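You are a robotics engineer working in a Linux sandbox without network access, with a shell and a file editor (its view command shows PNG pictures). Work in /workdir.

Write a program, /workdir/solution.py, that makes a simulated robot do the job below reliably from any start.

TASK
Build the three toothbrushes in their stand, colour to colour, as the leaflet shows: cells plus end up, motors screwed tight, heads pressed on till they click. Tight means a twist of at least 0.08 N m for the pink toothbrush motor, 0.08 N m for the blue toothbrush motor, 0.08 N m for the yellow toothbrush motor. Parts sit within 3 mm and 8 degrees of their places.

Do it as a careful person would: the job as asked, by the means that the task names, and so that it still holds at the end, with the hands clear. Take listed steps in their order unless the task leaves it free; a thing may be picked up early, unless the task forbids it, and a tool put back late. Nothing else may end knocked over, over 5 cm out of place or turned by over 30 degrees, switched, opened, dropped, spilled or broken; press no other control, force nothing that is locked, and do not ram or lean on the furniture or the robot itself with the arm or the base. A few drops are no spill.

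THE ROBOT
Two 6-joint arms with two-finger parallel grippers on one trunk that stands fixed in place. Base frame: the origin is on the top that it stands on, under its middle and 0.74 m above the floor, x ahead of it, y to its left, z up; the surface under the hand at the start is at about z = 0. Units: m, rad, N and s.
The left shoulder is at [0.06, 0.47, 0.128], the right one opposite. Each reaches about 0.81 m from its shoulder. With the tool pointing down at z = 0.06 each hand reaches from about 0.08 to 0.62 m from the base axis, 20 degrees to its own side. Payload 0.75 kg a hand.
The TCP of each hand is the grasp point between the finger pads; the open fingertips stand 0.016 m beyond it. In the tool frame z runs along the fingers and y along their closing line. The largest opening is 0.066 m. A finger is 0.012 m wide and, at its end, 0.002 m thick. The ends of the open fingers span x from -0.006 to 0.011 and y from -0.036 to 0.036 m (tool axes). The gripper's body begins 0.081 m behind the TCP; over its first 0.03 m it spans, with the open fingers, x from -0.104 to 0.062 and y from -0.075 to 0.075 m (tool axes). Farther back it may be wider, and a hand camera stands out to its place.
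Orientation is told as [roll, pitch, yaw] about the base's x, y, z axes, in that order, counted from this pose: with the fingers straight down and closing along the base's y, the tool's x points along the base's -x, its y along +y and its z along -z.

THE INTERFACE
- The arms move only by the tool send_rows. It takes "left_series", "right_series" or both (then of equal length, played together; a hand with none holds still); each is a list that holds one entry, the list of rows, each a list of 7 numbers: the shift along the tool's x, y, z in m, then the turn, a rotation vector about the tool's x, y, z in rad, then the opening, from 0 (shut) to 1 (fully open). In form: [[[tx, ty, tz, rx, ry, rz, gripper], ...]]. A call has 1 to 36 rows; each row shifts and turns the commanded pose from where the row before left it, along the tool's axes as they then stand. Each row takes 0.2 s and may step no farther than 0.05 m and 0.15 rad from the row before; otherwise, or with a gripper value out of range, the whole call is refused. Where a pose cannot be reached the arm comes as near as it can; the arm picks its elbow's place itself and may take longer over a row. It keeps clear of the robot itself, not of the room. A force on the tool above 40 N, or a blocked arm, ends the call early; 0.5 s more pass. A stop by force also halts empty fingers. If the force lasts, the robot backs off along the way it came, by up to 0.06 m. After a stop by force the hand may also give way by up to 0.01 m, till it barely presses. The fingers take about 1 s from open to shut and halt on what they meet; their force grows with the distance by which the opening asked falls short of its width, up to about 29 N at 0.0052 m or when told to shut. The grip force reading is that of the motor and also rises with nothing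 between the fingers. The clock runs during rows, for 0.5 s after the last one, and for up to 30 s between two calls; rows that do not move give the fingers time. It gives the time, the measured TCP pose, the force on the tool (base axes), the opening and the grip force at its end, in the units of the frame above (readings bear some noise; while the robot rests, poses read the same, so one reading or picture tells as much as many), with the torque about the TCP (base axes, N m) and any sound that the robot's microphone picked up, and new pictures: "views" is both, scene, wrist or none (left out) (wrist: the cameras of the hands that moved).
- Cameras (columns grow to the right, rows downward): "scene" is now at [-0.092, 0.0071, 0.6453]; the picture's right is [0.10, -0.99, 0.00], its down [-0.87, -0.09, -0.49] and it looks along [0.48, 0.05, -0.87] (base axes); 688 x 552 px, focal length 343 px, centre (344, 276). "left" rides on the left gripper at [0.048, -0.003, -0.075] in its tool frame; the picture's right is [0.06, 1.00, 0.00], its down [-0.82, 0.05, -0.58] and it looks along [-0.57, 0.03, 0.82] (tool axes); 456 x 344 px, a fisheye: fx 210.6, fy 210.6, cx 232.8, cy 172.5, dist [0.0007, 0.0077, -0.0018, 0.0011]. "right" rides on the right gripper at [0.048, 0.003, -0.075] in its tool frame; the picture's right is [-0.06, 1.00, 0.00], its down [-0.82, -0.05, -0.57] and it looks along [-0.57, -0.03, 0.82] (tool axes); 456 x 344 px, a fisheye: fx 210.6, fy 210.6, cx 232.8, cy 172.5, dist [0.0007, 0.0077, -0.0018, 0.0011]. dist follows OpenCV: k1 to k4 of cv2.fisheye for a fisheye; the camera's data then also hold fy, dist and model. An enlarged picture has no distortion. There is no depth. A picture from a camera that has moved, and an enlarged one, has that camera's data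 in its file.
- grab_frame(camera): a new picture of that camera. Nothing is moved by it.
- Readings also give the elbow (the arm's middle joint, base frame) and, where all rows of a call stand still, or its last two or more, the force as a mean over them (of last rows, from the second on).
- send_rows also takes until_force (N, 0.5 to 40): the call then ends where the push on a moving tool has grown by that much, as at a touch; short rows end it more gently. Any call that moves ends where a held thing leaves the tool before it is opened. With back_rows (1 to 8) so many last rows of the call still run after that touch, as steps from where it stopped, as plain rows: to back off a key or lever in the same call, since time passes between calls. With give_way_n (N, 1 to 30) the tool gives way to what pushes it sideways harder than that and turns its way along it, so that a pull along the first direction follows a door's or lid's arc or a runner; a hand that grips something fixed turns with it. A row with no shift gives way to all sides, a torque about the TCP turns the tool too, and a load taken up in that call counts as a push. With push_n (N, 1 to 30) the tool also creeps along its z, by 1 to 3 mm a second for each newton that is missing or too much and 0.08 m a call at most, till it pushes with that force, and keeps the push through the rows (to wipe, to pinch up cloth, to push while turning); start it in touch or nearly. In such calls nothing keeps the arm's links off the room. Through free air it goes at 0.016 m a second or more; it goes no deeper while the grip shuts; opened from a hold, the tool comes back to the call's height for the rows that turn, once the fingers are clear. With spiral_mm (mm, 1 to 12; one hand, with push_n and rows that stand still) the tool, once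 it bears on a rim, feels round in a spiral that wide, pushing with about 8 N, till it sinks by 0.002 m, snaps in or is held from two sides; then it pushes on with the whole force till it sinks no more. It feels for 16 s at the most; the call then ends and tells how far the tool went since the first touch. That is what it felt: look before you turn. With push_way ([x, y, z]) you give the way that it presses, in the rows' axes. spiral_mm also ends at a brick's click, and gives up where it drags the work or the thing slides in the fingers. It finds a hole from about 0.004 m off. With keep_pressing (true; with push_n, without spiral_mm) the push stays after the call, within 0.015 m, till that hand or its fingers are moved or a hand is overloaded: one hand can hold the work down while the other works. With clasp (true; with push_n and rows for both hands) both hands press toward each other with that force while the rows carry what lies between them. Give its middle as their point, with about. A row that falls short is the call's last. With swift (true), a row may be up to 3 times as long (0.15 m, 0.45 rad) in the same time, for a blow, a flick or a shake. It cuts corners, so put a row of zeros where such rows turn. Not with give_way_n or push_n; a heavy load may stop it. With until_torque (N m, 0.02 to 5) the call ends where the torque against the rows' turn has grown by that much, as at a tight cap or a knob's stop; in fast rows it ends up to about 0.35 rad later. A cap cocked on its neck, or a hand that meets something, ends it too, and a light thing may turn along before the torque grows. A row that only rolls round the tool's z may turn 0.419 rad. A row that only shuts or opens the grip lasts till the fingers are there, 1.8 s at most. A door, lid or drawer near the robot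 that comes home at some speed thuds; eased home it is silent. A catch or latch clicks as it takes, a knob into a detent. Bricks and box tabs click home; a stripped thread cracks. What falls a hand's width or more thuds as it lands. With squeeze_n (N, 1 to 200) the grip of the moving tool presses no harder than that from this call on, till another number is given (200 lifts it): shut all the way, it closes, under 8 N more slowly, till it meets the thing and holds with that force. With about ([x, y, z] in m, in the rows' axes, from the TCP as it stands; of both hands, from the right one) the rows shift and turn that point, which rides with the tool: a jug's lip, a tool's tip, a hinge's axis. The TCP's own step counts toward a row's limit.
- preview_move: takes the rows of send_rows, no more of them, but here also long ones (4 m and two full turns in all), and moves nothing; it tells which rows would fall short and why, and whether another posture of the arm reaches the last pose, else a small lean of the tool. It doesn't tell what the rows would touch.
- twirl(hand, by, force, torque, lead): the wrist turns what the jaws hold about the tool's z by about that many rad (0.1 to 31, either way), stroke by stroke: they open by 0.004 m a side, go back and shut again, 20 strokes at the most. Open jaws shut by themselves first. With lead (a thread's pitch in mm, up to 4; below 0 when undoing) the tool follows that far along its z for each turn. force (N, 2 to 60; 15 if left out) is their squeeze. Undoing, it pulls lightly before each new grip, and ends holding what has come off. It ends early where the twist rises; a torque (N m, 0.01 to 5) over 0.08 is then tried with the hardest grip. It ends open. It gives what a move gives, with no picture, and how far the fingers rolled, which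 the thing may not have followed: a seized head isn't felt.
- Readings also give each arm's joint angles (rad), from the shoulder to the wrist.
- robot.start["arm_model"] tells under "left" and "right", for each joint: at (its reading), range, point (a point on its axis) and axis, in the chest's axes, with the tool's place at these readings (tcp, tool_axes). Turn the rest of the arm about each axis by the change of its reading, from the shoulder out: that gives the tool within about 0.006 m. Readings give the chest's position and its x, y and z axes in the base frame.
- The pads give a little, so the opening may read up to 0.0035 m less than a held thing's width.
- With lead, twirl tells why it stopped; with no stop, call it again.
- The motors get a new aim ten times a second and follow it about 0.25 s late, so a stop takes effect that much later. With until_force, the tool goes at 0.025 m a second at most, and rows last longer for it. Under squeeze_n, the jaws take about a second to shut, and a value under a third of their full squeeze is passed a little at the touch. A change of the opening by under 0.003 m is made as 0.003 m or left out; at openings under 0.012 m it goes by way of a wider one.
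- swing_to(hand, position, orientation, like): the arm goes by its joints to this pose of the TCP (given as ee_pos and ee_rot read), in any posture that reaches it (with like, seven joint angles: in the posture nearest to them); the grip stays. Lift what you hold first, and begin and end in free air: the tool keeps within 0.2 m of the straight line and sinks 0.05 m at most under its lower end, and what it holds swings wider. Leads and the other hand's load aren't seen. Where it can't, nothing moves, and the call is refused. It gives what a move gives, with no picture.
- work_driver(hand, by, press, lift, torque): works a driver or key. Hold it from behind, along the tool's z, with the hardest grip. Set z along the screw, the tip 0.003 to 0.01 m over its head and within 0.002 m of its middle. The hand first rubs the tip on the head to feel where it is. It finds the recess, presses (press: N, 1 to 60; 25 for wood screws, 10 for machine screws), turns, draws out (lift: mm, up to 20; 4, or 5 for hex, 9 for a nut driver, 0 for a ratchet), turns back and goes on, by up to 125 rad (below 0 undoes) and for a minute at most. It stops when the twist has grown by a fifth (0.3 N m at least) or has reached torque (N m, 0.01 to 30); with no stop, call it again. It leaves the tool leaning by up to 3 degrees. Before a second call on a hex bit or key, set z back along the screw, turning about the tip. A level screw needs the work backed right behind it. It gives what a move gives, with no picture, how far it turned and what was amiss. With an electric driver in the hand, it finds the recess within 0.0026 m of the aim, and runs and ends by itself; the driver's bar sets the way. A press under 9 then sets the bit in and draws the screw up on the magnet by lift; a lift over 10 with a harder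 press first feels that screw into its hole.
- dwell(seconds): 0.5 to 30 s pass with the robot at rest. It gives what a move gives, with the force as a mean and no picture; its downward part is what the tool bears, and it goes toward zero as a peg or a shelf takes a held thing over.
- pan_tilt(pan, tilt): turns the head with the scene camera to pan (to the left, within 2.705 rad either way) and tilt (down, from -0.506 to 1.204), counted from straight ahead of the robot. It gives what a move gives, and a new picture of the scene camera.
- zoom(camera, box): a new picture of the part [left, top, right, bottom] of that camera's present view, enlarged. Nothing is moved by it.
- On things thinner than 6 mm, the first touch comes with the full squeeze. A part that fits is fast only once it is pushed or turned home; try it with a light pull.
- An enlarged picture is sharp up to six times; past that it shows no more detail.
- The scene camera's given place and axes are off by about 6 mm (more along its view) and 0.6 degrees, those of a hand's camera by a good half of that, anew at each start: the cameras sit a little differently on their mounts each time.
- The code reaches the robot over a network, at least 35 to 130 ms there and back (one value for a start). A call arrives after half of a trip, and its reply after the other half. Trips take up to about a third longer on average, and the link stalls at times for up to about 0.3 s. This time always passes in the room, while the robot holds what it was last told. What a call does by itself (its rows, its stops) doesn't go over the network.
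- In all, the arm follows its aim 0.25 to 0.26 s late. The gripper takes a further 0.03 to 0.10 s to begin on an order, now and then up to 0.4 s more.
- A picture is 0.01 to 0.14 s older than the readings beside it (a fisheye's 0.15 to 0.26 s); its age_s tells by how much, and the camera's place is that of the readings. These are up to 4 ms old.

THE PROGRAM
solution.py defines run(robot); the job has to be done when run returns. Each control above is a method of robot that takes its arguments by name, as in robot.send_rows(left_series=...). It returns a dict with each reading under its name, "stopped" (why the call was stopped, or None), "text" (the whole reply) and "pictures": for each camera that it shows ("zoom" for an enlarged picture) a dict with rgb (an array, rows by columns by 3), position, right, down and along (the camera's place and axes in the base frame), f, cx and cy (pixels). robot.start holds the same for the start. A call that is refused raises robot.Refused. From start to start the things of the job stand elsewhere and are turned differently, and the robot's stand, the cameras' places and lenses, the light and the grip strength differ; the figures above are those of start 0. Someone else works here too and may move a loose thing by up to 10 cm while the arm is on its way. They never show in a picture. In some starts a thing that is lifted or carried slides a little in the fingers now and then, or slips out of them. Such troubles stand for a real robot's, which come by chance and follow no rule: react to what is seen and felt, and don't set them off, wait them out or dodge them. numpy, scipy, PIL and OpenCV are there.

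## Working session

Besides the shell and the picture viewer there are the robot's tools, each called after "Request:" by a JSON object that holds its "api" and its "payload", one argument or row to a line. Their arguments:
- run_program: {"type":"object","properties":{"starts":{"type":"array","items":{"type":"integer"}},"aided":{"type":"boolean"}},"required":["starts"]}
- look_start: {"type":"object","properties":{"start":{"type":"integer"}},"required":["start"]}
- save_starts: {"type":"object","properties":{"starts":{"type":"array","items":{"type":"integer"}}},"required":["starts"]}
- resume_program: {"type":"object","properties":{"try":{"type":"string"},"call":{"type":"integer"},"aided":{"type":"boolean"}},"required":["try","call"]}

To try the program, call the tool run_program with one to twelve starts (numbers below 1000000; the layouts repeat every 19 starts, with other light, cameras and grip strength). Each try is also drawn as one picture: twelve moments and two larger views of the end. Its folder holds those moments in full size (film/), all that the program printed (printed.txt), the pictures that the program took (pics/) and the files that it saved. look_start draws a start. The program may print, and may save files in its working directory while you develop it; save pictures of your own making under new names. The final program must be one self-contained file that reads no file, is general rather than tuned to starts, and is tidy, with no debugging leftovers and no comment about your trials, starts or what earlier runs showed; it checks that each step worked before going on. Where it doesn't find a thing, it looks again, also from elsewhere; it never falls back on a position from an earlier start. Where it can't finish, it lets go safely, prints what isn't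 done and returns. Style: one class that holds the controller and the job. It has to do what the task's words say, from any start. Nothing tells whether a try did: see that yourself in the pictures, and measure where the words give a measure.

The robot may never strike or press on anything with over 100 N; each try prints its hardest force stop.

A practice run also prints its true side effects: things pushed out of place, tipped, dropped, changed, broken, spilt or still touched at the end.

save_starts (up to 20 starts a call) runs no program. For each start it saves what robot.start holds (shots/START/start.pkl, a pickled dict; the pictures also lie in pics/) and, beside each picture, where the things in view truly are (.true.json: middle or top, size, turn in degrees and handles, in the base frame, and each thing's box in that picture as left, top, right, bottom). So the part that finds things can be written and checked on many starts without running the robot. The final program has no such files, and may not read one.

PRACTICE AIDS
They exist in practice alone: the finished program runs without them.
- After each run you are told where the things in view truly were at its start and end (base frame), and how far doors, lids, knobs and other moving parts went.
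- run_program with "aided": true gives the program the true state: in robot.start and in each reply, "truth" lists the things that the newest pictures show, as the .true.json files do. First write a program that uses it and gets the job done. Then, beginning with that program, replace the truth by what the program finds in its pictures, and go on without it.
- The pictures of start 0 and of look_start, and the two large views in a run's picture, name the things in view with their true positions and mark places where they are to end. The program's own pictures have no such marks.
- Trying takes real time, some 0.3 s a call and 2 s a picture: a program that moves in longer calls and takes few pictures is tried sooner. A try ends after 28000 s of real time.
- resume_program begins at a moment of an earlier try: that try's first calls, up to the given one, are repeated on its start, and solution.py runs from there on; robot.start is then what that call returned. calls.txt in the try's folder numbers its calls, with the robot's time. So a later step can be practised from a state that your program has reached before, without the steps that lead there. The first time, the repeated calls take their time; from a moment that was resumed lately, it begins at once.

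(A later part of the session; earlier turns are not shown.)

```bash
cd /workdir; cat src/c_vision.py src/d_arm.py
```

```text
# ---------------------------------------------------------------------------------------------------------------------
# Pictures

def colour_shares(rgb):
    """How well each pixel matches each of the eight colours, from 0 to 1."""
    hue, saturation, value = cv2.split(cv2.cvtColor(rgb, cv2.COLOR_RGB2HSV))
    hue = np.where(hue < 12, hue + 360, hue)
    lit = ramp(value, 0.10, 0.18)

    def band(a, b, c, d):
        return np.minimum(ramp(hue, a, b), ramp(hue, d, c))
    return np.dstack([
        band(298, 315, 352, 365) * ramp(saturation, 0.15, 0.28) * lit,
        band(188, 198, 224, 236) * ramp(saturation, 0.25, 0.42) * lit,
        band(41, 47, 66, 80) * ramp(saturation, 0.42, 0.62) * lit,
        band(232, 244, 285, 300) * ramp(saturation, 0.22, 0.38) * lit,
        ramp(saturation, 0.27, 0.15) * ramp(value, 0.18, 0.30),
        ramp(value, 0.33, 0.22) * ramp(saturation * value, 0.11, 0.06),
        band(85, 110, 178, 192) * ramp(saturation, 0.10, 0.20) * ramp(value, 0.06, 0.12),
        band(12, 22, 42, 48) * ramp(saturation, 0.18, 0.30) * lit]).astype(np.float32)


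def white_gains(rgb):
    """Channel gains that take the colour cast out of a camera's pictures."""
    _, saturation, value = cv2.split(cv2.cvtColor(rgb, cv2.COLOR_RGB2HSV))
    pale = rgb[(saturation < 55) & (value > 130) & (value < 245)]
    white = np.median(pale, axis=0) if len(pale) > 200 else np.ones(3)
    return white.mean() / white


def told_pose(picture):
    """The camera's pose in the base frame as the robot tells it."""
    u, _, v = np.linalg.svd(np.column_stack([picture['right'], picture['down'], picture['along']]))
    return frame(picture['position'], u @ v)


def make_view(picture, gains, pose):
    """A picture made ready for measuring; covers lists the (shapes, pose) of what may hide things in it."""
    rgb = cv2.GaussianBlur(picture['rgb'].astype(np.float32) * np.float32(gains / 255), (0, 0), 0.6)
    return Record(rgb=rgb, pose=pose, f=picture['f'], centre=np.array([picture['cx'], picture['cy']]) - 0.45,
                  dist=picture['dist'] if picture.get('model') == 'fisheye' else None,
                  size=np.array(rgb.shape[1::-1]), covers=[])


def project(view, points):
    local = (points - view.pose[:3, 3]) @ view.pose[:3, :3]
    if view.dist is None:
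        scale = 1 / np.maximum(local[..., 2], 1e-4)
    else:
        radius = norm(local[..., :2]) + 1e-12
        angle = np.minimum(np.arctan2(radius, local[..., 2]), 1.45)
        scale = angle * np.polyval([*view.dist[::-1], 1], angle ** 2) / radius
    return view.f * scale[..., None] * local[..., :2] + view.centre


def rays(view, pixels):
    """The directions in which the pixels look."""
    flat = (np.asarray(pixels, float) - view.centre) / view.f
    if view.dist is None:
        return unit(np.concatenate([flat, np.ones_like(flat[..., :1])], axis=-1)) @ view.pose[:3, :3].T
    angle = bent = norm(flat)[..., None]
    for _ in range(3):
        angle = bent / np.polyval([*view.dist[::-1], 1], angle ** 2)
    return np.concatenate([unit(flat) * np.sin(angle), np.cos(angle)], axis=-1) @ view.pose[:3, :3].T


def in_picture(view, pixels, margin=3):
    inside = np.all((pixels > margin) & (pixels < view.size - 1 - margin), axis=-1)
    return inside if view.dist is None else inside & (norm(pixels - view.centre) < 1.08 * view.f)


def covered(view, points, covers):
    hidden = np.zeros(len(points), bool)
    for shapes, pose in covers:
        back = inverse(pose)
        hidden |= hidden_by(shapes, apply(back, view.pose[:3, 3]), apply(back, points))
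    return hidden


def outline(view, shapes, pose, covers, spacing):
    """The visible points of the shapes' outlines; rows of point, outward direction, colour, colour beyond, shape."""
    eye = apply(inverse(pose), view.pose[:3, 3])
    rows = [np.zeros((0, 9))]
    for number, shape in enumerate(shapes):
        ends = silhouette(shape, eye)
        if shape.colour == ANY or not len(ends):
            continue
        along = ends[:, 1] - ends[:, 0]
        spans = norm(cross(unit(ends[:, 0] - eye), unit(ends[:, 1] - eye))) * view.f / spacing + 1e-9
        total = np.cumsum(spans)
        at = np.arange(0.5, total[-1], max(1, total[-1] / 160))
        edge = np.searchsorted(total, at)
        points = ends[edge, 1] - along[edge] * ((total[edge] - at) / spans[edge])[:, None]
        outward = unit(cross(points - eye, along[edge]))
        outward *= np.sign(np.sum(outward * (points - shape.centre), axis=1))[:, None]
        if shape.beyond == SHADE:
            outward = -outward
        rows.append(np.hstack([points, outward, np.tile([shape.colour, shape.beyond, number], (len(points), 1))]))
    rows = np.vstack(rows)
    rows = rows[in_picture(view, project(view, apply(pose, rows[:, :3])))]
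    return rows[~covered(view, apply(pose, rows[:, :3]), [(shapes, pose), *view.covers, *covers])]


def find_edges(view, rows, pose, reach):
    """Searches up to reach pixels across each outline point; gives the edge pixels, normals and qualities."""
    points, outward = apply(pose, rows[:, :3]), rows[:, 3:6] @ pose[:3, :3].T
    at = project(view, points)
    tangent = unit(project(view, points + 1e-5 * cross(unit(points - view.pose[:3, 3]), outward)) - at)
    normal = tangent[:, ::-1] * [1, -1]
    normal *= np.sign(np.sum(normal * (project(view, points + 1e-5 * outward) - at), axis=1))[:, None]
    pad, count = 3, 2 * reach + 1
    steps = np.arange(-reach - pad, reach + pad + 1)
    grid = at[:, None] + steps[:, None] * normal[:, None]
    rgb = sum(cv2.remap(view.rgb, (grid + k * tangent[:, None]).astype(np.float32), None, cv2.INTER_LINEAR,
                        borderMode=cv2.BORDER_REPLICATE) for k in (-1, 0, 1)) / 3
    shares = colour_shares(rgb)
    index, colour, beyond = np.arange(len(rows)), rows[:, 6].astype(int), rows[:, 7].astype(int)
    own = shares[index, :, colour]
    other = np.where((beyond < 0)[:, None], 1 - own, shares[index, :, beyond])
    bright = rgb.max(axis=2) + 0.01
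    other = np.maximum(other, (beyond == SHADE)[:, None] * ramp(bright.max(axis=1)[:, None] / bright, 1.15, 1.6))
    slope = norm(rgb[:, 2:] - rgb[:, :-2])
    before, peak, after = (slope[:, pad + k:pad + k + count] for k in (-2, -1, 0))
    quality = (np.maximum(own[:, :count], own[:, 1:count + 1])
               * np.maximum(other[:, 2 * pad:], other[:, 2 * pad - 1:-1])
               * ramp(peak, 0.02, 0.12) * (peak >= before) * (peak >= after) * in_picture(view, grid[:, pad:-pad], 2))
    best = np.argmax(quality * (0.3 + peak) * np.exp(-0.5 * (steps[pad:-pad] / reach) ** 2), axis=1)
    a, b, c = before[index, best], peak[index, best], after[index, best]
    shift = best - reach + np.clip(0.5 * (a - c) / np.minimum(a - 2 * b + c, -1e-6), -0.5, 0.5)
    return at + shift[:, None] * normal, normal, quality[index, best]


def fit(views, shapes, start, spread, reaches=(12, 6, 3, 2), covers=(), spacing=5):
    """Moves the shapes from the start pose till their outlines lie on the edges in the views.

    spread is the covariance of the start pose. The result holds the pose, the information that the edges give on it,
    the number of outline points that met an edge (hits) and their share of all that should be visible.
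    """
    pose, weight = start, np.linalg.inv(spread)
    corners = apply(start, np.vstack([shape.points for shape in shapes]))
    views = [view for view in views if in_picture(view, project(view, corners), -20).any()]
    for reach in reaches:
        expected, seen = 0, []
        for view in views:
            rows = outline(view, shapes, pose, covers, spacing)
            expected += len(rows)
            if len(rows):
                pixels, normals, quality = find_edges(view, rows, pose, reach)
                good = quality > 0.2
                seen.append((view, rows[good], pixels[good], normals[good], quality[good]))
        for scale in (0.6 * reach, 0.3 * reach, max(0.15 * reach, 0.5)):
            information, gradient, hits = np.zeros((6, 6)), np.zeros(6), 0
            for view, rows, pixels, normals, quality in seen:
                points = apply(pose, rows[:, :3])
                moved = np.sum((project(view, points + 1e-5 * np.eye(4, 3)[:, None]) - pixels) * normals, axis=-1)
                errors, slopes = moved[3], (moved[:3] - moved[3]).T / 1e-5
                slopes = np.hstack([slopes, cross(points - pose[:3, 3], slopes)])
                weighted = slopes.T * quality / (1 + (errors / scale) ** 2) ** 2 / max(scale, 1) ** 2
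                information += weighted @ slopes
                gradient += weighted @ errors
                hits += np.sum(np.exp(-errors ** 2 / 2))
            pose = nudged(pose, -np.linalg.solve(information + weight, gradient + weight @ offset(pose, start)))
    return Record(pose=pose, information=information, hits=hits, share=hits / max(expected, 1), seen=seen)


# ---------------------------------------------------------------------------------------------------------------------
# The arms. Joint angles come in two kinds: as read from the motors, and true, with the estimated errors added.

TOOL_DOWN = np.diag([-1.0, 1.0, -1.0])
JOINTS = [0, 1, 3, 4, 5, 6]
JOINT_PLAY, PLAY_PER_LOAD = np.array([0.0028, 0.0023, 0.0065, 0.0025, 0.0028, 0.0025]), np.array([0, 0.0018, 0, 0, 0, 0])
GIVE_PER_LOAD = np.array([0, 0.0030, 0.0023, 0.012, 0.008, 0])
BASE, OFFSETS, SAG, EYE, LOCAL = slice(0, 6), slice(6, 12), slice(12, 16), slice(16, 22), slice(22, 28)
ERROR_SPREAD = np.array([0.012, 0.012, 0.004, 0.010, 0.014, 0.030, 0.008, 0.008, 0.010, 0.040, 0.025, 0.035,
                         0.002, 0.003, 0.006, 0.006, 0.004, 0.004, 0.005, 0.004, 0.004, 0.004,
                         0.0008, 0.0008, 0.001, 0.002, 0.002, 0.002])
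BOARD_DRIFT = np.array([0.0004, 0.0004, 0.0002, 0.0005, 0.0005, 0.001])


def tool_reading(reply, name):
    turn = Rotation.from_euler('xyz', reply[name + '_ee_rot']).as_matrix()
    return frame(reply[name + '_ee_pos'], turn @ TOOL_DOWN)


def make_arm(start, name):
    model = start['arm_model'][name]
    points, tcp = np.array(model['point'])[JOINTS], np.array(model['tcp'])
    angles, side = np.array(model['at'])[JOINTS], -np.sign(model['axis'][0][2])
    upper = points[2] - points[1]
    heading = rotation(-side * angles[0] * Z) @ X
    return Record(name=name, side=side, limits=np.array(model['range'])[JOINTS],
                  shoulder=points[1] + start['chest position'], lean=np.arctan2(upper @ heading, upper[2]) - angles[1],
                  lengths=(norm(upper), norm(points[4] - points[2]), norm(tcp - points[4])),
                  eye=inverse(tool_reading(start, name)) @ told_pose(start['pictures'][name]),
                  base=np.eye(4), errors=np.zeros(len(ERROR_SPREAD)), spread=np.diag(ERROR_SPREAD ** 2), sighted=None,
                  read=None, aim=None, way=np.zeros(6), trim=np.zeros(6), grip=1.0, opening=None, load=None)


def turns(axis, angles):
    skew = cross(np.eye(3), axis)
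    angles = np.asarray(angles)[..., None, None]
    return np.eye(3) + np.sin(angles) * skew + (1 - np.cos(angles)) * (skew @ skew)


def links(arm, joints):
    """Elbow, wrist, tool pose and the joints' gravity loads in the base frame, for any number of joint vectors."""
    q = np.moveaxis(joints, -1, 0)
    spin = -arm.side * Z
    waist = turns(spin, q[0])
    upper = (waist @ turns(Y, q[1] + arm.lean))[..., 2] * arm.lengths[0]
    forearm = waist @ turns(Y, q[1] + q[2]) @ turns(spin, q[3])
    axes = forearm @ turns(Y, q[4]) @ turns(spin, q[5])
    fore, hand = forearm[..., 2] * arm.lengths[1], axes[..., 2] * arm.lengths[2]
    tool = np.zeros(q.shape[1:] + (4, 4))
    tool[..., :3, :3], tool[..., :3, 3], tool[..., 3, 3] = axes, arm.shoulder + upper + fore + hand, 1
    moments = (20 * upper + 12.5 * fore + 4.4 * hand, 12.5 * fore + 4.4 * hand, 4.4 * hand, 4.4 * hand)
    hinges = (waist[..., 1], waist[..., 1], forearm @ spin, forearm[..., 1])
    loads = np.stack([np.sum(hinge * cross(moment, -Z), axis=-1) for hinge, moment in zip(hinges, moments)], axis=-1)
    return Record(elbow=arm.shoulder + upper, wrist=arm.shoulder + upper + fore, tool=tool, loads=loads)


def solve_joints(arm, tools):
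    """The joint angles, elbow up, for any number of tool poses in the base frame; out of reach the arm is straight."""
    upper, fore, hand = arm.lengths
    wrist = tools[..., :3, 3] - tools[..., :3, 2] * hand - arm.shoulder
    heading, distance = np.arctan2(wrist[..., 1], wrist[..., 0]), norm(wrist)
    pitch = np.arctan2(norm(wrist[..., :2]), wrist[..., 2])

    def corner(near, far):
        return np.arccos(np.clip((near ** 2 + distance ** 2 - far ** 2) / (2 * near * distance), -1, 1))
    shoulder, forearm = pitch - corner(upper, fore) - arm.lean, pitch + corner(fore, upper)
    rest = np.swapaxes(turns(Z, heading) @ turns(Y, forearm), -1, -2) @ tools[..., :3, :3]
    return np.stack([-arm.side * heading, shoulder, forearm - shoulder,
                     -arm.side * np.arctan2(rest[..., 1, 2], rest[..., 0, 2]),
                     np.arccos(np.clip(rest[..., 2, 2], -1, 1)),
                     -arm.side * np.arctan2(rest[..., 2, 1], -rest[..., 2, 0])], axis=-1)


def lead(arm, joints):
    """How far the soft joints' aims must lie from these readings, against gravity and friction."""
    loads = np.pad(links(arm, joints).loads, 1)
    return arm.way * (JOINT_PLAY + PLAY_PER_LOAD * np.abs(loads)) - GIVE_PER_LOAD * loads


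def rows_to(arm, aim):
    """The rows that take the arm's aim to these joint angles."""
    change = offset(links(arm, aim).tool, links(arm, arm.aim).tool)
    count = int(np.ceil(max(norm(change[:3]) / 0.046, norm(change[3:]) / 0.14, 1)))
    tools, arm.aim = links(arm, np.linspace(arm.aim, aim, count + 1)).tool, aim
    return [[*offset(inverse(a) @ b, np.eye(4)).tolist(), arm.grip] for a, b in zip(tools, tools[1:])]


def joint_errors(arm, joints, errors):
    sag = links(arm, joints).loads * errors[SAG]
    return errors[OFFSETS] + errors[LOCAL] + np.pad(sag, [(0, 0)] * (sag.ndim - 1) + [(1, 1)])


def base_pose(arm, errors):
    """Where the base frame lies in the world, as far as this arm is concerned."""
    return nudged(arm.base @ frame(arm.shoulder), errors[BASE]) @ frame(-arm.shoulder)


def true_joints(arm):
    return arm.read + joint_errors(arm, arm.read, arm.errors)


def read_joints(arm, joints):
    """What the motors read when the joints truly stand at these angles."""
    return joints - joint_errors(arm, joints - joint_errors(arm, joints, arm.errors), arm.errors)


def tool_pose(arm, joints=None):
    return base_pose(arm, arm.errors) @ links(arm, true_joints(arm) if joints is None else joints).tool


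def joints_for(arm, tools):
    return solve_joints(arm, inverse(base_pose(arm, arm.errors)) @ tools)


def eye_pose(arm, errors):
    """The hand camera's pose in the tool frame."""
    return nudged(arm.eye, errors[EYE])


def camera_pose(arm, errors):
    tool = links(arm, arm.read + joint_errors(arm, arm.read, errors)).tool
    return base_pose(arm, errors) @ tool @ eye_pose(arm, errors)


def forget_local_errors(arm):
    """The part of the joint errors that no rule explains fades as the arm moves away from its last sighting."""
    kept = 0.0 if arm.sighted is None else np.exp(-norm(arm.read - arm.sighted) / 1.5)
    fade = np.ones(len(arm.errors))
    fade[LOCAL] = kept
    arm.errors = arm.errors * fade
    arm.spread = arm.spread * np.outer(fade, fade) + np.diag((1 - fade ** 2) * ERROR_SPREAD ** 2)
    arm.spread[BASE, BASE] += np.diag(BOARD_DRIFT ** 2)
    arm.sighted = arm.read


def error_slopes(arm, seen_pose):
    """How the pose seen_pose(errors) changes with each of the arm's errors."""
    now = seen_pose(arm.errors)
    steps = np.eye(len(arm.errors)) * 1e-6
    return np.column_stack([offset(seen_pose(arm.errors + step), now) / 1e-6 for step in steps])


def learn_errors(arm, slopes, found, information):
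    """Kalman update of the arm's errors from a pose that was found this step away from where it was expected."""
    gain = arm.spread @ slopes.T @ np.linalg.solve(np.eye(6) + information @ slopes @ arm.spread @ slopes.T, information)
    arm.errors = arm.errors + gain @ found
    arm.spread = arm.spread - gain @ slopes @ arm.spread
    arm.spread = (arm.spread + arm.spread.T) / 2
```

```bash
cd /workdir; cat src/e_plan.py
```

```text
# ---------------------------------------------------------------------------------------------------------------------
# The hand, what it must keep clear of, and the choice of grasps and ways

FULL_OPENING, FINGERTIP, PAD_X = 0.066, 0.0152, 0.0034
SPARE_OPENINGS, ELBOW_ROOM = (0.005, 0.007, 0.009, 0.012), 0.05
EASY_COST, DETOUR_COST = 2.6, 1.0
LEANS = np.radians([0] + [side * lean for lean in (12, 24, 36, 47, 58, 72, 90, 110, 130) for side in (1, -1)])


def finger_section(z):
    """The spans of a finger along the tool's x and, counted from half the opening, along its y."""
    back = FINGERTIP - z
    return (-0.0016 - 0.354 * back, 0.0084 + 0.198 * back), (0.099 * back, min(0.0015 + 0.473 * back, 0.040))


def finger_shapes(opening, up_to=-0.081):
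    corners = np.vstack([rectangle(*finger_section(z), z) for z in (FINGERTIP, up_to)]) + opening / 2 * Y
    return [solid(corners * [1, side, 1], BLACK) for side in (1, -1)]


def hand_balls(opening):
    """Balls that fill the hand, with a margin that grows away from the fingertips; rows of centre and radius."""
    balls = []
    for z in (0.0148, 0.011, 0.006, 0.0, -0.008, -0.018, -0.030, -0.045, -0.063):
        (x0, x1), (y0, y1) = finger_section(z)
        radius = (y1 - y0) / 2
        balls += [(x, side * (opening / 2 + y0 + radius), z, radius + 0.06 * (FINGERTIP - z))
                  for x in np.linspace(x0 + 0.7 * radius, x1 - 0.7 * radius, 3) for side in (1, -1)]
    balls += [(x, y, -0.096, 0.021) for x in (-0.027, 0, 0.027) for y in np.linspace(-0.063, 0.063, 6)]
    balls += [(0.050, 0, -0.077, 0.021), (-0.052, 0, -0.120, 0.028), (0, 0, -0.14, 0.045), (0, 0, -0.2, 0.05)]
    balls += [(x, y, z, 0.021) for x, z in ((-0.072, -0.104), (-0.090, -0.098), (-0.088, -0.118)) for y in (-0.01, 0.01)]
    return np.array(balls)


def load_balls(part, held):
    """Balls that fill a part which is held at this pose in the tool frame."""
    balls = [(*apply(held, z * Z), radius) for radius, low, high in part.form.bulk
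             for z in np.linspace(low + 0.6 * radius, high - 0.6 * radius, 2 + int((high - low) / radius))]
    return np.array(balls)


def prism(pose, half, corner=0.0):
    """An obstacle: a box whose upright edges are rounded by corner."""
    half = np.asarray(half, float)
    return Record(back=inverse(pose), half=half, corner=corner, centre=pose[:3, 3], extent=np.abs(pose[:3, :3]) @ half)


def post(pose, radius, low, high):
    return prism(pose @ frame((low + high) / 2 * Z), (radius, radius, (high - low) / 2), radius)


def part_obstacles(form, pose):
    return [post(pose, radius + 0.001, low, high) for radius, low, high in form.bulk]


def board_obstacles():
    obstacles = [prism(frame(), (*BOARD_HALF, BOARD_TOP)), prism(frame(), (0.030, 0.094, STAND_TOP)),
                 prism(frame(), (0.0345, 0.0985, 0.019))]
    for y in HOLDER_Y:
        obstacles += [prism(frame((0.060, y, 0)), (0.015, 0.017, 0.022)), post(frame((-0.030, y, 0)), 0.0115, 0, 0.028),
                      post(frame((0.060, -y, 0)), 0.009, 0, 0.024), post(frame((0, -y, 0)), 0.004, 0, 0.028),
                      post(frame((-0.060, -y, 0)), 0.004, 0, 0.021)]
    return obstacles


def gaps(points, radii, obstacles, most=0.03):
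    """How far each ball is from the table and the obstacles, counted up to most."""
    flat, radii = points.reshape(-1, 3), np.broadcast_to(radii, points.shape[:-1]).ravel()
    gap, under = np.minimum(flat[:, 2] - radii, most), flat[:, 2] - radii - most
    for obstacle in obstacles:
        near = np.flatnonzero(under < obstacle.centre[2] + obstacle.extent[2])
        for axis in (1, 0):
            near = near[np.abs(flat[near, axis] - obstacle.centre[axis]) < obstacle.extent[axis] + radii[near] + most]
        if len(near):
            beyond = np.abs(apply(obstacle.back, flat[near])) - obstacle.half
            corner = beyond[:, :2] + obstacle.corner
            side = norm(np.maximum(corner, 0)) + np.minimum(corner.max(1), 0) - obstacle.corner
            distance = np.hypot(np.maximum(side, 0), np.maximum(beyond[:, 2], 0))
            distance += np.minimum(np.maximum(side, beyond[:, 2]), 0)
            gap[near] = np.minimum(gap[near], distance - radii[near])
    return gap.reshape(points.shape[:-1])


def arm_balls(arm, joints, balls):
    """The centres and radii of the hand's and the forearm's balls in the world, for rows of joint angles."""
    base, parts = base_pose(arm, arm.errors), links(arm, joints)
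    hand = balls[:, :3] @ np.swapaxes(parts.tool[:, :3, :3], 1, 2) + parts.tool[:, None, :3, 3]
    forearm = parts.wrist[:, None] + (parts.elbow - parts.wrist)[:, None] * np.linspace(0.2, 1, 5)[:, None]
    return apply(base, np.concatenate([hand, forearm], axis=1)), np.concatenate([balls[:, 3], np.full(5, 0.05)])


def clearance(arm, joints, balls, obstacles):
    return gaps(*arm_balls(arm, joints, balls), obstacles).min(axis=1)


def slack(arm, joints):
    """How far, in rad, each posture is from a joint's end, a straight elbow or wrist, or an elbow that stands out."""
    low, high = arm.limits[:, 0] + 0.1, arm.limits[:, 1] - 0.1
    low[2], low[4] = arm.lean + 0.25, 0.25
    inside = np.minimum(joints - low, high - joints).min(axis=-1)
    out = -np.sin(joints[..., 1] + arm.lean) * arm.lengths[0] * np.sin(joints[..., 0])
    return np.minimum(inside, (ELBOW_ROOM - out) / arm.lengths[0])


def straight(start, end, step=0.01):
    """Tool poses along the straight way from start to end, both included."""
    change = offset(end, start)
    count = int(np.ceil(max(norm(change[:3]) / step, norm(change[3:]) / (4 * step), 1)))
    return np.array([nudged(start, change * share) for share in np.linspace(0, 1, count + 1)])


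def swing(start, end):
    """Joint angles along the even turn of all joints from start to end, both included."""
    return np.linspace(start, end, 2 + int(np.sum(np.abs(end - start) * [50, 50, 40, 20, 20, 12])))


def raised(arm, joints, height):
    """Joint angles that lift the tool: straight up as far as the arm allows, then on by the shoulder or the elbow."""
    start = tool_pose(arm, joints)
    way = joints_for(arm, straight(start, shifted(start, height * Z)))
    good = (slack(arm, way[1:]) > min(slack(arm, joints), 0.05) - 0.05) & (np.abs(np.diff(way, axis=0)).max(axis=1) < 0.3)
    if good.all():
        return way
    way = way[:1 + np.argmin(good)]
    turn = -np.eye(6)[1 if way[-1, 1] > 0.1 else 2]
    reached, further = tool_pose(arm, way[-1] + np.outer([0, 0.1], turn))[:, 2, 3] - start[2, 3]
    return np.vstack([way, swing(way[-1], way[-1] + turn * 0.1 * (height - reached) / max(further - reached, 0.02))[1:]])


def rest_joints(arm):
    """A posture high beside the work, out of the other arm's and the scene camera's way."""
    turn = rotation(-arm.side * 0.9 * Z)
    return solve_joints(arm, frame(arm.shoulder * [1, 1, 0] + turn @ [0.28, 0, 0.265], turn @ rotation(0.1 * Y) @ TOOL_DOWN))


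def foot_slopes(arm):
    """Where the held part's foot is, and how it moves with each joint."""
    feet = tool_pose(arm, true_joints(arm) + 1e-5 * np.eye(7, 6)) @ arm.load.pose[:, 3]
    return feet[6, :3], (feet[:6, :3] - feet[6, :3]).T / 1e-5


def least_jog(slopes, across, miss):
    """The turns of one or two joints, not the shoulder, that take the miss out with the least scatter."""
    best = Record(cost=np.inf, turns=None)
    for chosen in (list(some) for count in (1, 2) for some in combinations((0, 2, 3, 4, 5), count)):
        effects = np.vstack([across[:, chosen], 0.2 * slopes[2, chosen], 0.03 * np.eye(len(chosen))])
        wanted = np.pad(miss, (0, len(chosen) + 1))
        angles = np.linalg.lstsq(effects, wanted, rcond=None)[0]
        cost = np.sum((effects @ angles - wanted) ** 2) + np.sum((0.0012 * slopes[:, chosen]) ** 2)
        if cost < best.cost:
            best = Record(cost=cost, turns=angles @ np.eye(6)[chosen])
    return best.turns


def find_way(arm, start, goal, balls, obstacles):
    """The legs of the clearest short way between two postures, or None, and how much room that way lacks."""
    ends = clearance(arm, np.array([start, goal]), balls, obstacles)
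    heights = tool_pose(arm, np.array([start, goal]))[:, 2, 3]
    best = Record(legs=None, lack=np.inf)
    for via in ([], [rest_joints(arm)]):
        for level in (heights.min(), *(heights.max() + np.array([0, 0.03, 0.06, 0.10, 0.15]))):
            up, down = raised(arm, start, max(level - heights[0], 0)), raised(arm, goal, max(level - heights[1], 0))
            stops = [up[-1], *via, down[-1]]
            legs = [up, *(swing(a, b) for a, b in zip(stops, stops[1:])), down[::-1]]
            way = np.vstack(legs)
            tools = tool_pose(arm, way)[:, :3, 3]
            gone = np.concatenate([[0], np.cumsum(norm(np.diff(tools, axis=0)) + 0.05 * norm(np.diff(way, axis=0)))])
            wanted = np.minimum(np.minimum(ends[0] + 0.15 * gone, ends[1] + 0.15 * (gone[-1] - gone)), 0.018)
            room = clearance(arm, way, balls, obstacles)
            if np.max(wanted - room) < best.lack - 0.001 and np.all(room > np.minimum(wanted - 0.003, 0.0005)):
                best = Record(legs=legs, lack=np.max(wanted - room))
            if best.lack < 0.002:
                return best
    return best


def vantage(arm, target, distance, heading, obstacles):
    """The posture from which the hand camera, looking as steeply as it can, sees the target past the fingers, or None."""
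    choices = np.array([(lean, turn) for lean in np.arange(0.2, -0.9, -0.2) for turn in np.arange(-1.6, 1.7, 0.4)])
    tools = np.tile(np.eye(4), (len(choices), 1, 1))
    tools[:, :3, :3] = turns(Z, heading + choices[:, 1]) @ turns(Y, choices[:, 0]) @ TOOL_DOWN
    tools[:, :3, 3] = target - tools[:, :3, :3] @ (arm.eye[:3, 3] + distance * rotation(-0.2 * Y) @ Z)
    joints = joints_for(arm, tools)
    costs = 4 * (choices[:, 0] - 0.2) ** 2 + choices[:, 1] ** 2
    usable = (slack(arm, joints) > 0.05) & (clearance(arm, joints, hand_balls(FULL_OPENING), obstacles) > 0.012)
    return joints[usable][np.argmin(costs[usable])] if usable.any() else None


def grasp_pose(height, depth, spin, lean):
    """The tool's pose in the part's frame: the pads close across the part's axis at this height."""
    return frame(height * Z, rotation(spin * Z) @ rotation(lean * Y) @ TOOL_DOWN) @ frame((-PAD_X, 0, -depth))


@cache
def all_grasps(kind):
    """The grasps of a part by way of holding it and by spin, and how far each must draw back to be clear of it."""
    form = FORMS[kind]
    heights, depths, widths, leans = np.array([(*grip, lean) for grip in form.grips for lean in LEANS]).T
    poses = np.array([[grasp_pose(*way[:2], spin, way[2]) for spin in SPINS] for way in zip(heights, depths, leans)])
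    askew = 0.6 * np.abs(np.sin(2 * SPINS)) * (kind == 'handle')
    return Record(poses=poses, widths=widths, backoffs=np.maximum(0.04, 0.022 + (form.length - heights) * np.cos(leans)),
                  costs=0.15 * (np.arange(len(leans)) // len(LEANS))[:, None] + askew)


def rate_stations(arm, tools, opening, backoff, lift, obstacles):
    """The cost of working at each of these tool poses, coming along the fingers and going straight up, or reverse."""
    costs = np.full(len(tools), np.inf)
    chosen = np.flatnonzero((tools[:, 2, 2] < 0.1) & (np.abs(tools[:, 2, 1]) < 0.72))
    ways = np.tile(tools[chosen], (5, 1, 1, 1))
    ways[1:4, :, :3, 3] -= ways[0, :, :3, 2] * backoff[chosen, None] * np.array([0.25, 0.6, 1])[:, None, None]
    ways[4, :, 2, 3] += lift
    joints = joints_for(arm, ways)
    room = slack(arm, joints).min(axis=0)
    usable = (room > 0) & (np.ptp(joints, axis=0).max(axis=1) < 0.9)
    tips, clear = np.full((2, len(chosen)), 0.01)
    for postures in joints:
        gap = gaps(*arm_balls(arm, postures[usable], hand_balls(opening)), obstacles, 0.01)
        tips[usable], clear[usable] = np.minimum(tips[usable], gap[:, :18].min(1)), np.minimum(clear[usable], gap[:, 18:].min(1))
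        usable &= (tips > 0) & (clear > -0.002)
    tilt = np.arccos(np.clip(-ways[0, :, 2, 2], -1, 1))
    cost = (0.7 * tilt ** 2 + 2 * ways[0, :, 2, 1] ** 2 + ramp(room, 0.3, 0) ** 2
            + 2 * ramp(tips, 0.004, 0) ** 2 + 3 * ramp(clear, 0.01, -0.002) ** 2
            + 0.03 * joints[0, :, 3] ** 2 + 0.02 * joints[0, :, 5] ** 2)
    costs[chosen] = np.where(usable, cost, np.inf)
    return costs


def rate_grasps(arm, part, pose, obstacles, lift=0.03, wanted=True):
    """The cost of each of the part's grasps when it is at this pose; only the wanted ways of holding it are rated."""
    grasps = all_grasps(part.kind)
    costs = np.full(grasps.costs.shape, np.inf)
    for width in set(grasps.widths[np.broadcast_to(wanted, len(costs))]):
        ways = (grasps.widths == width) & wanted
        costs[ways] = rate_stations(arm, (pose @ grasps.poses[ways]).reshape(-1, 4, 4), width + SPARE_OPENINGS[0],
                                    np.repeat(grasps.backoffs[ways], len(SPINS)), lift, obstacles).reshape(-1, len(SPINS))
    return costs + grasps.costs


def roomy_opening(arm, tool, width, obstacles):
    """The widest opening for a thing of this width that the obstacles allow at this pose of the tool."""
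    joints = joints_for(arm, straight(tool, tool @ frame(-0.03 * Z)))
    clear = [clearance(arm, joints, hand_balls(width + spare), obstacles).min() for spare in SPARE_OPENINGS]
    return width + max(spare for spare, gap in zip(SPARE_OPENINGS, clear) if gap > min(clear[0] - 0.0003, 0.003))


def spun(costs):
    """For each spin of the part, the costs of its grasps."""
    return np.array([np.roll(costs, -spin, axis=1) for spin in range(len(SPINS))])


def best_move(arm, part, goal, costs, fits, pocket=None):
    """The cheapest of the moves whose costs are given by spin at the goal, way of holding and spin of the grasp."""
    fits, grasps = list(fits), all_grasps(part.kind)
    spin, way, turn = np.unravel_index(np.argmin(costs[fits]), costs[fits].shape)
    return Record(arm=arm, part=part, cost=costs[fits].min(), grasp=grasps.poses[way, turn], backoff=grasps.backoffs[way],
                  width=grasps.widths[way], goal=goal @ frame(axes=rotation(SPINS[fits[spin]] * Z)), pocket=pocket)


def rate_seating(arm, part, pocket, obstacles):
    """The costs of seating the part, by its spin in the seat, way of holding and spin of the grasp."""
    form = part.form
    return spun(rate_grasps(arm, part, over_pocket(pocket, form.seat), obstacles, form.mouth - form.seat + 0.015))


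def plan_direct(arms, part, pockets, obstacles):
    """The cheapest move that brings the part straight to one of the pockets, and the least cost of taking it."""
    moves, least = [], np.inf
    for arm in arms:
        taking = rate_grasps(arm, part, part.pose, obstacles)
        least = min(least, taking.min())
        moves += [best_move(arm, part, over_pocket(pocket, part.form.seat),
                            taking + rate_seating(arm, part, pocket, obstacles), part.form.fits, pocket) for pocket in pockets]
    return min(moves, key=lambda move: move.cost), least


def free_poses(part, obstacles):
    """The upright and the lying poses at which the part may be set down on the board or on the table before it."""
    form = part.form
    spots = lattice([-0.2, -0.16, -0.125, -0.066, 0.062], np.arange(-0.24, 0.25, 0.04))
    sections = np.outer([0, 0.5, 1], form.length * Z)

    def free(pose):
        points = apply(pose, sections)
        beside = np.column_stack([points[:, :2], ground(points) + 0.019])
        return np.ptp(ground(points)) == 0 and min(gaps(beside, 0.0, obstacles).min(),
                                                   gaps(beside + 0.02 * Z, 0.01, obstacles).min()) > 0.0185
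    lies = [pose for heading in SPINS[::3] for pose in lying(form, spots[::2], heading)]
    return list(filter(free, standing(spots))), list(filter(free, lies))


def plan_detour(arms, part, pockets, now, later, limit):
    """The cheapest move under the limit to a free place from which the part can later reach a pocket, or None."""
    fits, best = list(part.form.fits), None
    taking = {arm.name: rate_grasps(arm, part, part.pose, now) for arm in arms}
    seating = {arm.name: np.min([rate_seating(arm, part, pocket, later)[fits].min(axis=0) for pocket in pockets], axis=0)
               for arm in arms}

    def rate(arm, pose, obstacles, other_end, most):
        wanted = other_end[arm.name].min(axis=1) < most
        return spun(rate_grasps(arm, part, pose, obstacles, wanted=wanted)) + other_end[arm.name]
    upright, lies = free_poses(part, now)
    least = min(costs.min() for costs in seating.values())
    for poses, spins in ((upright, range(24)), (lies, [0, 12] if len(fits) < 24 else range(24))):
        for pose in poses:
            extra = DETOUR_COST + norm(pose[:3, 3] - part.pose[:3, 3]) + 0.5 * (poses is lies)
            first = [rate(arm, pose, now, taking, limit - extra - least) for arm in arms]
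            left = limit - extra - min(costs.min() for costs in first)
            if left > least:
                second = np.min([rate(arm, pose, later, seating, left).min(axis=(1, 2)) for arm in arms], axis=0) + extra
                for arm, costs in zip(arms, first):
                    move = best_move(arm, part, pose, costs + second[:, None, None], spins)
                    if move.cost < limit:
                        best, limit = move, move.cost
    return best
```

```bash
cd /workdir; cat src/g_control.py
```

```text
# ---------------------------------------------------------------------------------------------------------------------

class ToothbrushBuilder:
    """Finds the parts, moves the arms and builds the toothbrushes step by step as the leaflet shows."""

    def __init__(self, robot):
        self.robot = robot
        self.arms = [make_arm(robot.start, name) for name in ('left', 'right')]
        self.gains = {name: white_gains(picture['rgb']) for name, picture in robot.start['pictures'].items()}
        self.parts = [make_part(kind, PURPLE if kind == 'cell' else colour) for kind in FORMS for colour in POCKET_Y]
        self.fixtures = board_obstacles()
        self.surroundings, self.covers = [], []
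        self.note(robot.start)

    # Moving ----------------------------------------------------------------------------------------------------------

    def note(self, reply):
        for arm in self.arms:
            arm.read = solve_joints(arm, tool_reading(reply, arm.name))
            arm.opening = reply[arm.name + '_opening']
        return reply

    def known_parts(self, without=()):
        return [part for part in self.parts if part.pose is not None and not any(part is other for other in without)]

    def obstacles(self, without=()):
        """All that the arms must keep clear of: the board, its surroundings, the camera mast and the parts."""
        mast = frame(np.mean([base_pose(arm, arm.errors)[:3, 3] for arm in self.arms], axis=0) * [1, 1, 0])
        return (self.fixtures + self.surroundings + [post(mast, 0.045, 0, 0.03), post(mast, 0.03, 0, 0.7)]
                + [piece for part in self.known_parts(without) for piece in part_obstacles(part.form, part.pose)])

    def align_aim(self, arm):
        """Gives the arm an absolute aim in free air where it stands, after which its rows can be reckoned exactly."""
        arm.way, arm.trim = np.zeros(6), np.zeros(6)
        arm.aim = arm.read + lead(arm, arm.read)
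        tool = links(arm, arm.aim).tool
        self.note(self.robot.swing_to(hand=arm.name, position=tool[:3, 3].tolist(), orientation=Rotation.from_matrix(
            tool[:3, :3] @ TOOL_DOWN).as_euler('xyz').tolist()))

    def send(self, arm, rows):
        reply = self.note(self.robot.send_rows(**{arm.name + '_series': [rows]}))
        if reply['stopped']:
            arm.aim = arm.read
            raise RuntimeError(f"the {arm.name} arm was stopped: {reply['stopped']}")
        return reply

    def rows_along(self, arm, start, way, pace):
        """Rows that lead the arm evenly from these readings through these true joint angles."""
        way = np.vstack([start, read_joints(arm, way)])
        tools = links(arm, way).tool
        steps = np.array([offset(b, a) for a, b in zip(tools, tools[1:])])
        gone = np.cumsum([0, *np.maximum(norm(steps[:, :3]) / pace, norm(steps[:, 3:]) / min(6 * pace, 0.12)) + 1e-9])
        marks = np.linspace(0, gone[-1], int(np.ceil(gone[-1])) + 1)
        if len(marks) > 3:
            marks = np.concatenate([[0, marks[1] / 3], marks[1:-1], [marks[-1] - marks[1] / 3, marks[-1]]])
        rows, turned = [], start
        for joints in np.column_stack([np.interp(marks[1:], gone, angles) for angles in way.T]):
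            moving = np.abs(joints - turned) > 0.0006
            arm.way, turned = np.where(moving, np.sign(joints - turned), arm.way), np.where(moving, joints, turned)
            rows += rows_to(arm, joints + lead(arm, joints) + arm.trim)
        return rows

    def follow(self, arm, legs, pace=0.035, still=0, trim=True):
        """Moves along the legs, each a sequence of true joint angles; what it then lacks trims its further aims."""
        starts = [arm.read] + [read_joints(arm, leg[-1]) for leg in legs]
        rows = [row for start, leg in zip(starts, legs) for row in self.rows_along(arm, start, leg, pace)]
        rows += [[0.0] * 6 + [arm.grip]] * still
        for first in range(0, len(rows), 36):
            reply = self.send(arm, rows[first:first + 36])
        if trim:
            arm.trim = np.clip(arm.aim - arm.read - lead(arm, arm.read), -0.06, 0.06)
        return reply

    def slide(self, arm, tool, pace=0.015, **options):
        return self.follow(arm, [joints_for(arm, straight(tool_pose(arm), tool)[1:])], pace, **options)

    def settle(self, arm, tool, within=0.0008):
        """Corrects the arm's rest till the fingertips are where they should be; gives what is still amiss."""
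        for attempt in range(5):
            miss = apply(tool_pose(arm), FINGERTIP * Z) - apply(tool, FINGERTIP * Z)
            if attempt == 4 or norm(miss * [1, 1, 0.7]) < within:
                return norm(miss)
            self.slide(arm, tool)

    def jog(self, arm, turns):
        """Turns single joints; the others stay put, held by their friction."""
        before = lead(arm, arm.read)
        arm.way = np.where(turns == 0, arm.way, np.sign(turns))
        return self.send(arm, rows_to(arm, arm.aim + turns + lead(arm, arm.read) - before))

    def line_up(self, arm, target, within):
        """Jogs the held part's foot onto the arc on which the shoulder alone lowers it to the target."""
        log = []
        for attempt in range(12):
            foot, slopes = foot_slopes(arm)
            drift = slopes[:2, 1] / slopes[2, 1]
            miss = (target - foot)[:2] - drift * (target - foot)[2]
            log.append(norm(miss) * 1000)
            if norm(miss) < within + 0.00004 * attempt:
                break
            self.jog(arm, least_jog(slopes, slopes[:2] - np.outer(drift, slopes[2]), miss))
        self.trace('  lined', log=np.array(log), h=(foot - target)[2] * 1000)

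    def sink(self, arm, height):
        """Lowers the held part's foot to this height by the shoulder alone."""
        foot, slopes = foot_slopes(arm)
        self.jog(arm, np.eye(6)[1] * (height - foot[2]) / slopes[2, 1])

    def set_grip(self, arm, opening):
        arm.grip = float(np.clip(opening / FULL_OPENING, 0, 1))
        self.send(arm, [[0.0] * 6 + [arm.grip]])

    def travel(self, arm, goal, still=0):
        """Takes the arm round all obstacles to these true joint angles, with the other one out of its way."""
        other = next(other for other in self.arms if other is not arm)
        if np.abs(goal - rest_joints(arm)).max() > 0:
            self.park(other)
        balls = hand_balls(max(arm.opening, arm.grip * FULL_OPENING))
        if arm.load:
            balls = np.vstack([balls, load_balls(arm.load.part, arm.load.pose)])
        hand = prism(tool_pose(other) @ frame((-0.02, 0, -0.11)), (0.09, 0.08, 0.13), 0.04)
        way = find_way(arm, true_joints(arm), goal, balls, self.obstacles() + [hand])
        if way.legs is None:
            raise RuntimeError(f'the {arm.name} arm finds no free way')
        legs = [leg for leg in way.legs if np.abs(leg[-1] - leg[0]).max() > 0.002] or [goal[None]]
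        self.follow(arm, legs, 0.035 if way.lack < 0.004 else 0.018, still)
        self.trace('travelled', arm=arm.name, lack=way.lack * 1000, d=offset(tool_pose(arm), tool_pose(arm, goal)) * 1000, trim=arm.trim * 1000)

    def park(self, arm):
        if np.abs(true_joints(arm) - rest_joints(arm)).max() > 0.15:
            self.travel(arm, rest_joints(arm), still=2)

    # Seeing ----------------------------------------------------------------------------------------------------------

    def enlarge(self, camera, view, points, least=45, most=110):
        """An enlarged view of these points of the world, taken from where the view was."""
        pixels = project(view, points)
        half = np.clip(np.ptp(pixels, axis=0).max() / 2 + 12, least, most)
        middle = np.clip((pixels.min(0) + pixels.max(0)) / 2, half, view.size - half)
        box = [int(value) for value in (*(middle - half), *(middle + half))]
        return make_view(self.robot.zoom(camera=camera, box=box)['pictures']['zoom'], self.gains[camera], view.pose)

    def grab(self, camera):
        picture = self.robot.grab_frame(camera=camera)['pictures'][camera]
        return make_view(picture, self.gains[camera], told_pose(picture))

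    def scene_views(self):
        """Finds the board with the scene camera and gives enlarged views of the work, or none if it is not seen."""
        view = self.grab('scene')
        board = find_board(view)
        if board is None:
            return []
        for arm in self.arms:
            if norm(offset(base_pose(arm, arm.errors) @ board, np.eye(4))[:2]) > 0.03:
                arm.base, arm.errors[BASE] = inverse(flattened(board)), 0
        view.pose = inverse(board) @ view.pose
        views = [self.enlarge('scene', view, rectangle((-0.17, 0.17), (y - 0.12, y + 0.12), 0.03), most=150)
                 for y in (-0.24, 0.03, 0.30)]
        found = fit(views, BOARD, np.eye(4), np.diag([0.003] * 3 + [0.01] * 3) ** 2, (8, 4, 3, 2), spacing=7)
        self.trace('scene', hits=found.hits, share=found.share, d=offset(found.pose, np.eye(4)) * 1000)
        for view in views:
            view.pose = inverse(found.pose) @ view.pose
        return views

    def snap(self, arm, *details):
        """Takes the hand camera's picture and an enlarged one of each detail, a set of points of the world."""
        view = self.grab(arm.name)
        view.pose = camera_pose(arm, arm.errors)
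        return [view] + [self.enlarge(arm.name, view, points) for points in details]

    def pose_views(self, arm, views):
        hand = [(finger_shapes(arm.opening), tool_pose(arm))]
        for view in views:
            view.pose, view.covers = camera_pose(arm, arm.errors), hand

    def part_covers(self, without=()):
        return [(part.shapes, part.pose) for part in self.known_parts(without)]

    def look(self, arm, *details):
        """Takes pictures with the hand camera and corrects the arm's errors by where the board shows in them."""
        forget_local_errors(arm)
        views = self.snap(arm, *details)
        self.pose_views(arm, views)
        expected = views[0].pose
        slopes = error_slopes(arm, lambda errors: expected @ inverse(camera_pose(arm, errors)))
        spread = slopes @ arm.spread @ slopes.T
        reaches = (24, 16, 10, 6, 3) if np.trace(spread[:3, :3]) > 0.005 ** 2 else (8, 5, 3)
        spread = 4 * spread + np.diag([0.001] * 3 + [0.004] * 3) ** 2
        covers = self.part_covers() + ([(arm.load.part.shapes, tool_pose(arm) @ arm.load.pose)] if arm.load else [])
        board = fit(views[:1], BOARD, np.eye(4), spread, reaches, covers)
        board = fit(views, BOARD, board.pose, spread, (8, 5, 3, 2), covers, 7)
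        self.trace('look', arm=arm.name, hits=board.hits, share=board.share, d=offset(board.pose, np.eye(4)) * 1000)
        if board.hits > 40 and board.share > 0.3:
            learn_errors(arm, slopes, offset(board.pose, np.eye(4)), board.information / 2)
            self.pose_views(arm, views)
        return views

    def calibrate_eye(self, arm):
        """Finds where the hand camera sits by the outlines of the fingertips."""
        tips = apply(tool_pose(arm), [(0.02, 0.034, FINGERTIP), (-0.01, -0.034, 0)])
        view = self.snap(arm, tips)[1]
        view.pose = expected = eye_pose(arm, arm.errors)
        shapes = finger_shapes(arm.opening, -0.014)
        for shape in shapes:
            near_tip = shape.ends[:, :, 2].max(axis=1) > 0
            shape.ends, shape.faces = shape.ends[near_tip], shape.faces[near_tip]
        slopes = error_slopes(arm, lambda errors: expected @ inverse(eye_pose(arm, errors)))
        found = fit([view], shapes, np.eye(4), slopes @ arm.spread @ slopes.T, (40, 24, 12, 6, 3, 2))
        self.trace('eye', arm=arm.name, hits=found.hits, share=found.share, d=offset(found.pose, np.eye(4)) * 1000)
        if found.share > 0.4:
            information = np.linalg.inv(np.linalg.inv(found.information + np.eye(6)) + np.eye(6) * 0.0003 ** 2)
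            learn_errors(arm, slopes, offset(found.pose, np.eye(4)), information)
        return found.share > 0.4

    def measure_load(self, arm, views):
        """Finds how the held part sits between the fingers; tells whether it was seen there."""
        tool, part = tool_pose(arm), arm.load.part
        start = tool @ arm.load.pose
        lever = np.kron(np.eye(2), tool[:3, :3])
        lever[:3, 3:] = cross(tool[:3, :3].T, start[:3, 3] - apply(tool, (PAD_X, 0, FINGERTIP - 0.004))).T
        for looseness, reaches in ((1, (12, 6, 4, 3, 2)), (4, (48, 32, 20, 12, 6, 4, 3, 2))):
            spread = lever @ np.diag([0.0015 * looseness, 0.0003, 0.0015 * looseness, 0.015, 0.06 * looseness, 0.015]) ** 2 @ lever.T
            spread[3:, 3:] += np.outer(start[:3, 2], start[:3, 2]) * 0.05 ** 2 * (part.form.symmetry > 1)
            found = fit(views[-1:], part.shapes, start, spread, reaches, [(BOARD, np.eye(4))] + self.part_covers(), 4)
            self.trace('load', part=part.name, hits=found.hits, share=found.share, views=views, shapes=part.shapes,
                       pose=found.pose, d=offset(inverse(tool) @ found.pose, arm.load.pose) * 1000)
            if found.share > 0.45 and found.hits > 30:
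                arm.load.pose = inverse(tool) @ found.pose
                return True
        return False

    def refit(self, part, views, spread, least=0.45):
        """Fits a part again near where it is thought to be; tells whether it was seen there."""
        covers = [(BOARD, np.eye(4))] + self.part_covers([part])
        found = fit(views[-1:], part.shapes, part.pose, spread, (20, 12, 6, 4, 3, 2), covers, 4)
        if part.pocket is None:
            found = fit_spin(views[-1:], part, found, covers, (-0.8, -0.3, 0.3, 0.8, 1.57))
        self.trace('refit', part=part.name, hits=found.hits, share=found.share, views=views, shapes=part.shapes, pose=found.pose,
                   d=offset(found.pose, part.pose) * 1000, at=found.pose[:3, 3] * 1000, true=part)
        if found.share > least and found.hits > 30:
            part.pose = found.pose
        return part.pose is found.pose

    def hand_views(self, arm, y):
        """Enlarged views from above of the strip of the work that runs across the board at this y."""
        joints = vantage(arm, np.array([0, y, 0]), 0.35, -arm.side * np.pi / 2, self.obstacles())
        if joints is None:
            return []
        self.travel(arm, joints, still=2)
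        return self.look(arm, *(rectangle((x - 0.09, x + 0.09), (y - 0.1, y + 0.1), 0.02) for x in (-0.09, 0.09)))[1:]

    def find_surroundings(self, views):
        """Finds the leaflet and any heap on the table, and takes them out of the evidence."""
        leaflet = find_leaflet(views)
        covers = [] if leaflet is None else [(LEAFLET, leaflet)]
        self.surroundings = [prism(pose @ LEAFLET_FACE @ frame((0.149, 0, -0.04)), (0.149, 0.21, 0.04)) for _, pose in covers]
        blank(views, covers + [(BOARD[:2], np.eye(4))])
        for middle, radius in find_clutter(views):
            self.surroundings.append(post(frame([*middle, 0]), radius - 0.008, 0, radius))
            covers.append(([lathe([(radius, 0), (radius, 0.3 * radius), (0.5 * radius, 0.8 * radius)], ANY)], frame([*middle, 0])))
            self.trace('clutter', at=middle * 1000, r=radius * 1000)
        self.covers = covers + [(BOARD, np.eye(4))]

    def find_parts(self, views, wanted, spots):
        """Searches the views for the wanted parts over these spots; the best fits that do not overlap are taken."""
        for part in wanted:
            part.pose = None
        blank(views, self.covers[:-1] + [(BOARD[:2], np.eye(4))] + self.part_covers())
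        for least, count in ((0.55, 2), (0.5, 2), (0.42, 4), (0.32, 6)):
            missing = [part for part in wanted if part.pose is None and (least < 0.55 or part.kind != 'ring')]
            hiding = self.covers + self.part_covers()
            fits = [(name, found) for name, part in {part.name: part for part in missing}.items()
                    for found in find_candidates(views, part, spots, hiding, count + (part.kind == 'cell'))]
            taken = []
            for name, found in sorted(fits, key=lambda pair: -pair[1].share ** 3 * pair[1].hits):
                part = next((part for part in missing if part.name == name and part.pose is None), None)
                self.trace('cand', name=name, hits=found.hits, share=found.share, at=found.pose[:3, 3] * 1000, axis=found.pose[:3, 2])
                if part and found.share > least and found.hits > 15 and not self.overlaps(part, found.pose):
                    part.pose = fit_spin(views, part, found, hiding, (-1, -0.5, 0.5, 1, 1.57)).pose
                    taken.append((part.shapes, part.pose))
                    self.trace('FOUND', name=name, hits=found.hits, share=found.share, least=least)
            blank(views, taken)

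    def overlaps(self, part, pose):
        """Whether the part's axis would run through another part, the stand or, unless it is upright, a holder."""
        others = [piece for other in self.known_parts() for piece in part_obstacles(other.form, other.pose)]
        axis = apply(pose, np.outer([0.2, 0.5, 0.8], part.form.length * Z))
        return gaps(axis, 0.0, others + self.fixtures[1:2 if pose[2, 2] > 0.9 else None]).min() < 0.0005

    def survey(self):
        """Looks the work over from the scene camera and from both hands, and finds all loose parts anew."""
        for arm in self.arms:
            self.set_grip(arm, FULL_OPENING)
            self.park(arm)
        views, wanted = self.scene_views(), [part for part in self.parts if part.pocket is None]
        for strips in (((0.29, 0.11), (-0.24, -0.07)), ((0.40, 0.19, 0.02), (-0.33, -0.15))):
            for arm, places in zip(self.arms, strips):
                self.look(arm)
                for y in places:
                    views += self.hand_views(arm, y)
                self.park(arm)
            weigh_colours(views)
            self.find_surroundings(views)
            self.find_parts(views, wanted, lattice(np.arange(-0.3, 0.3, 0.004), np.arange(-0.5, 0.52, 0.004)))
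            if all(part.pose is not None for part in wanted):
                break
```

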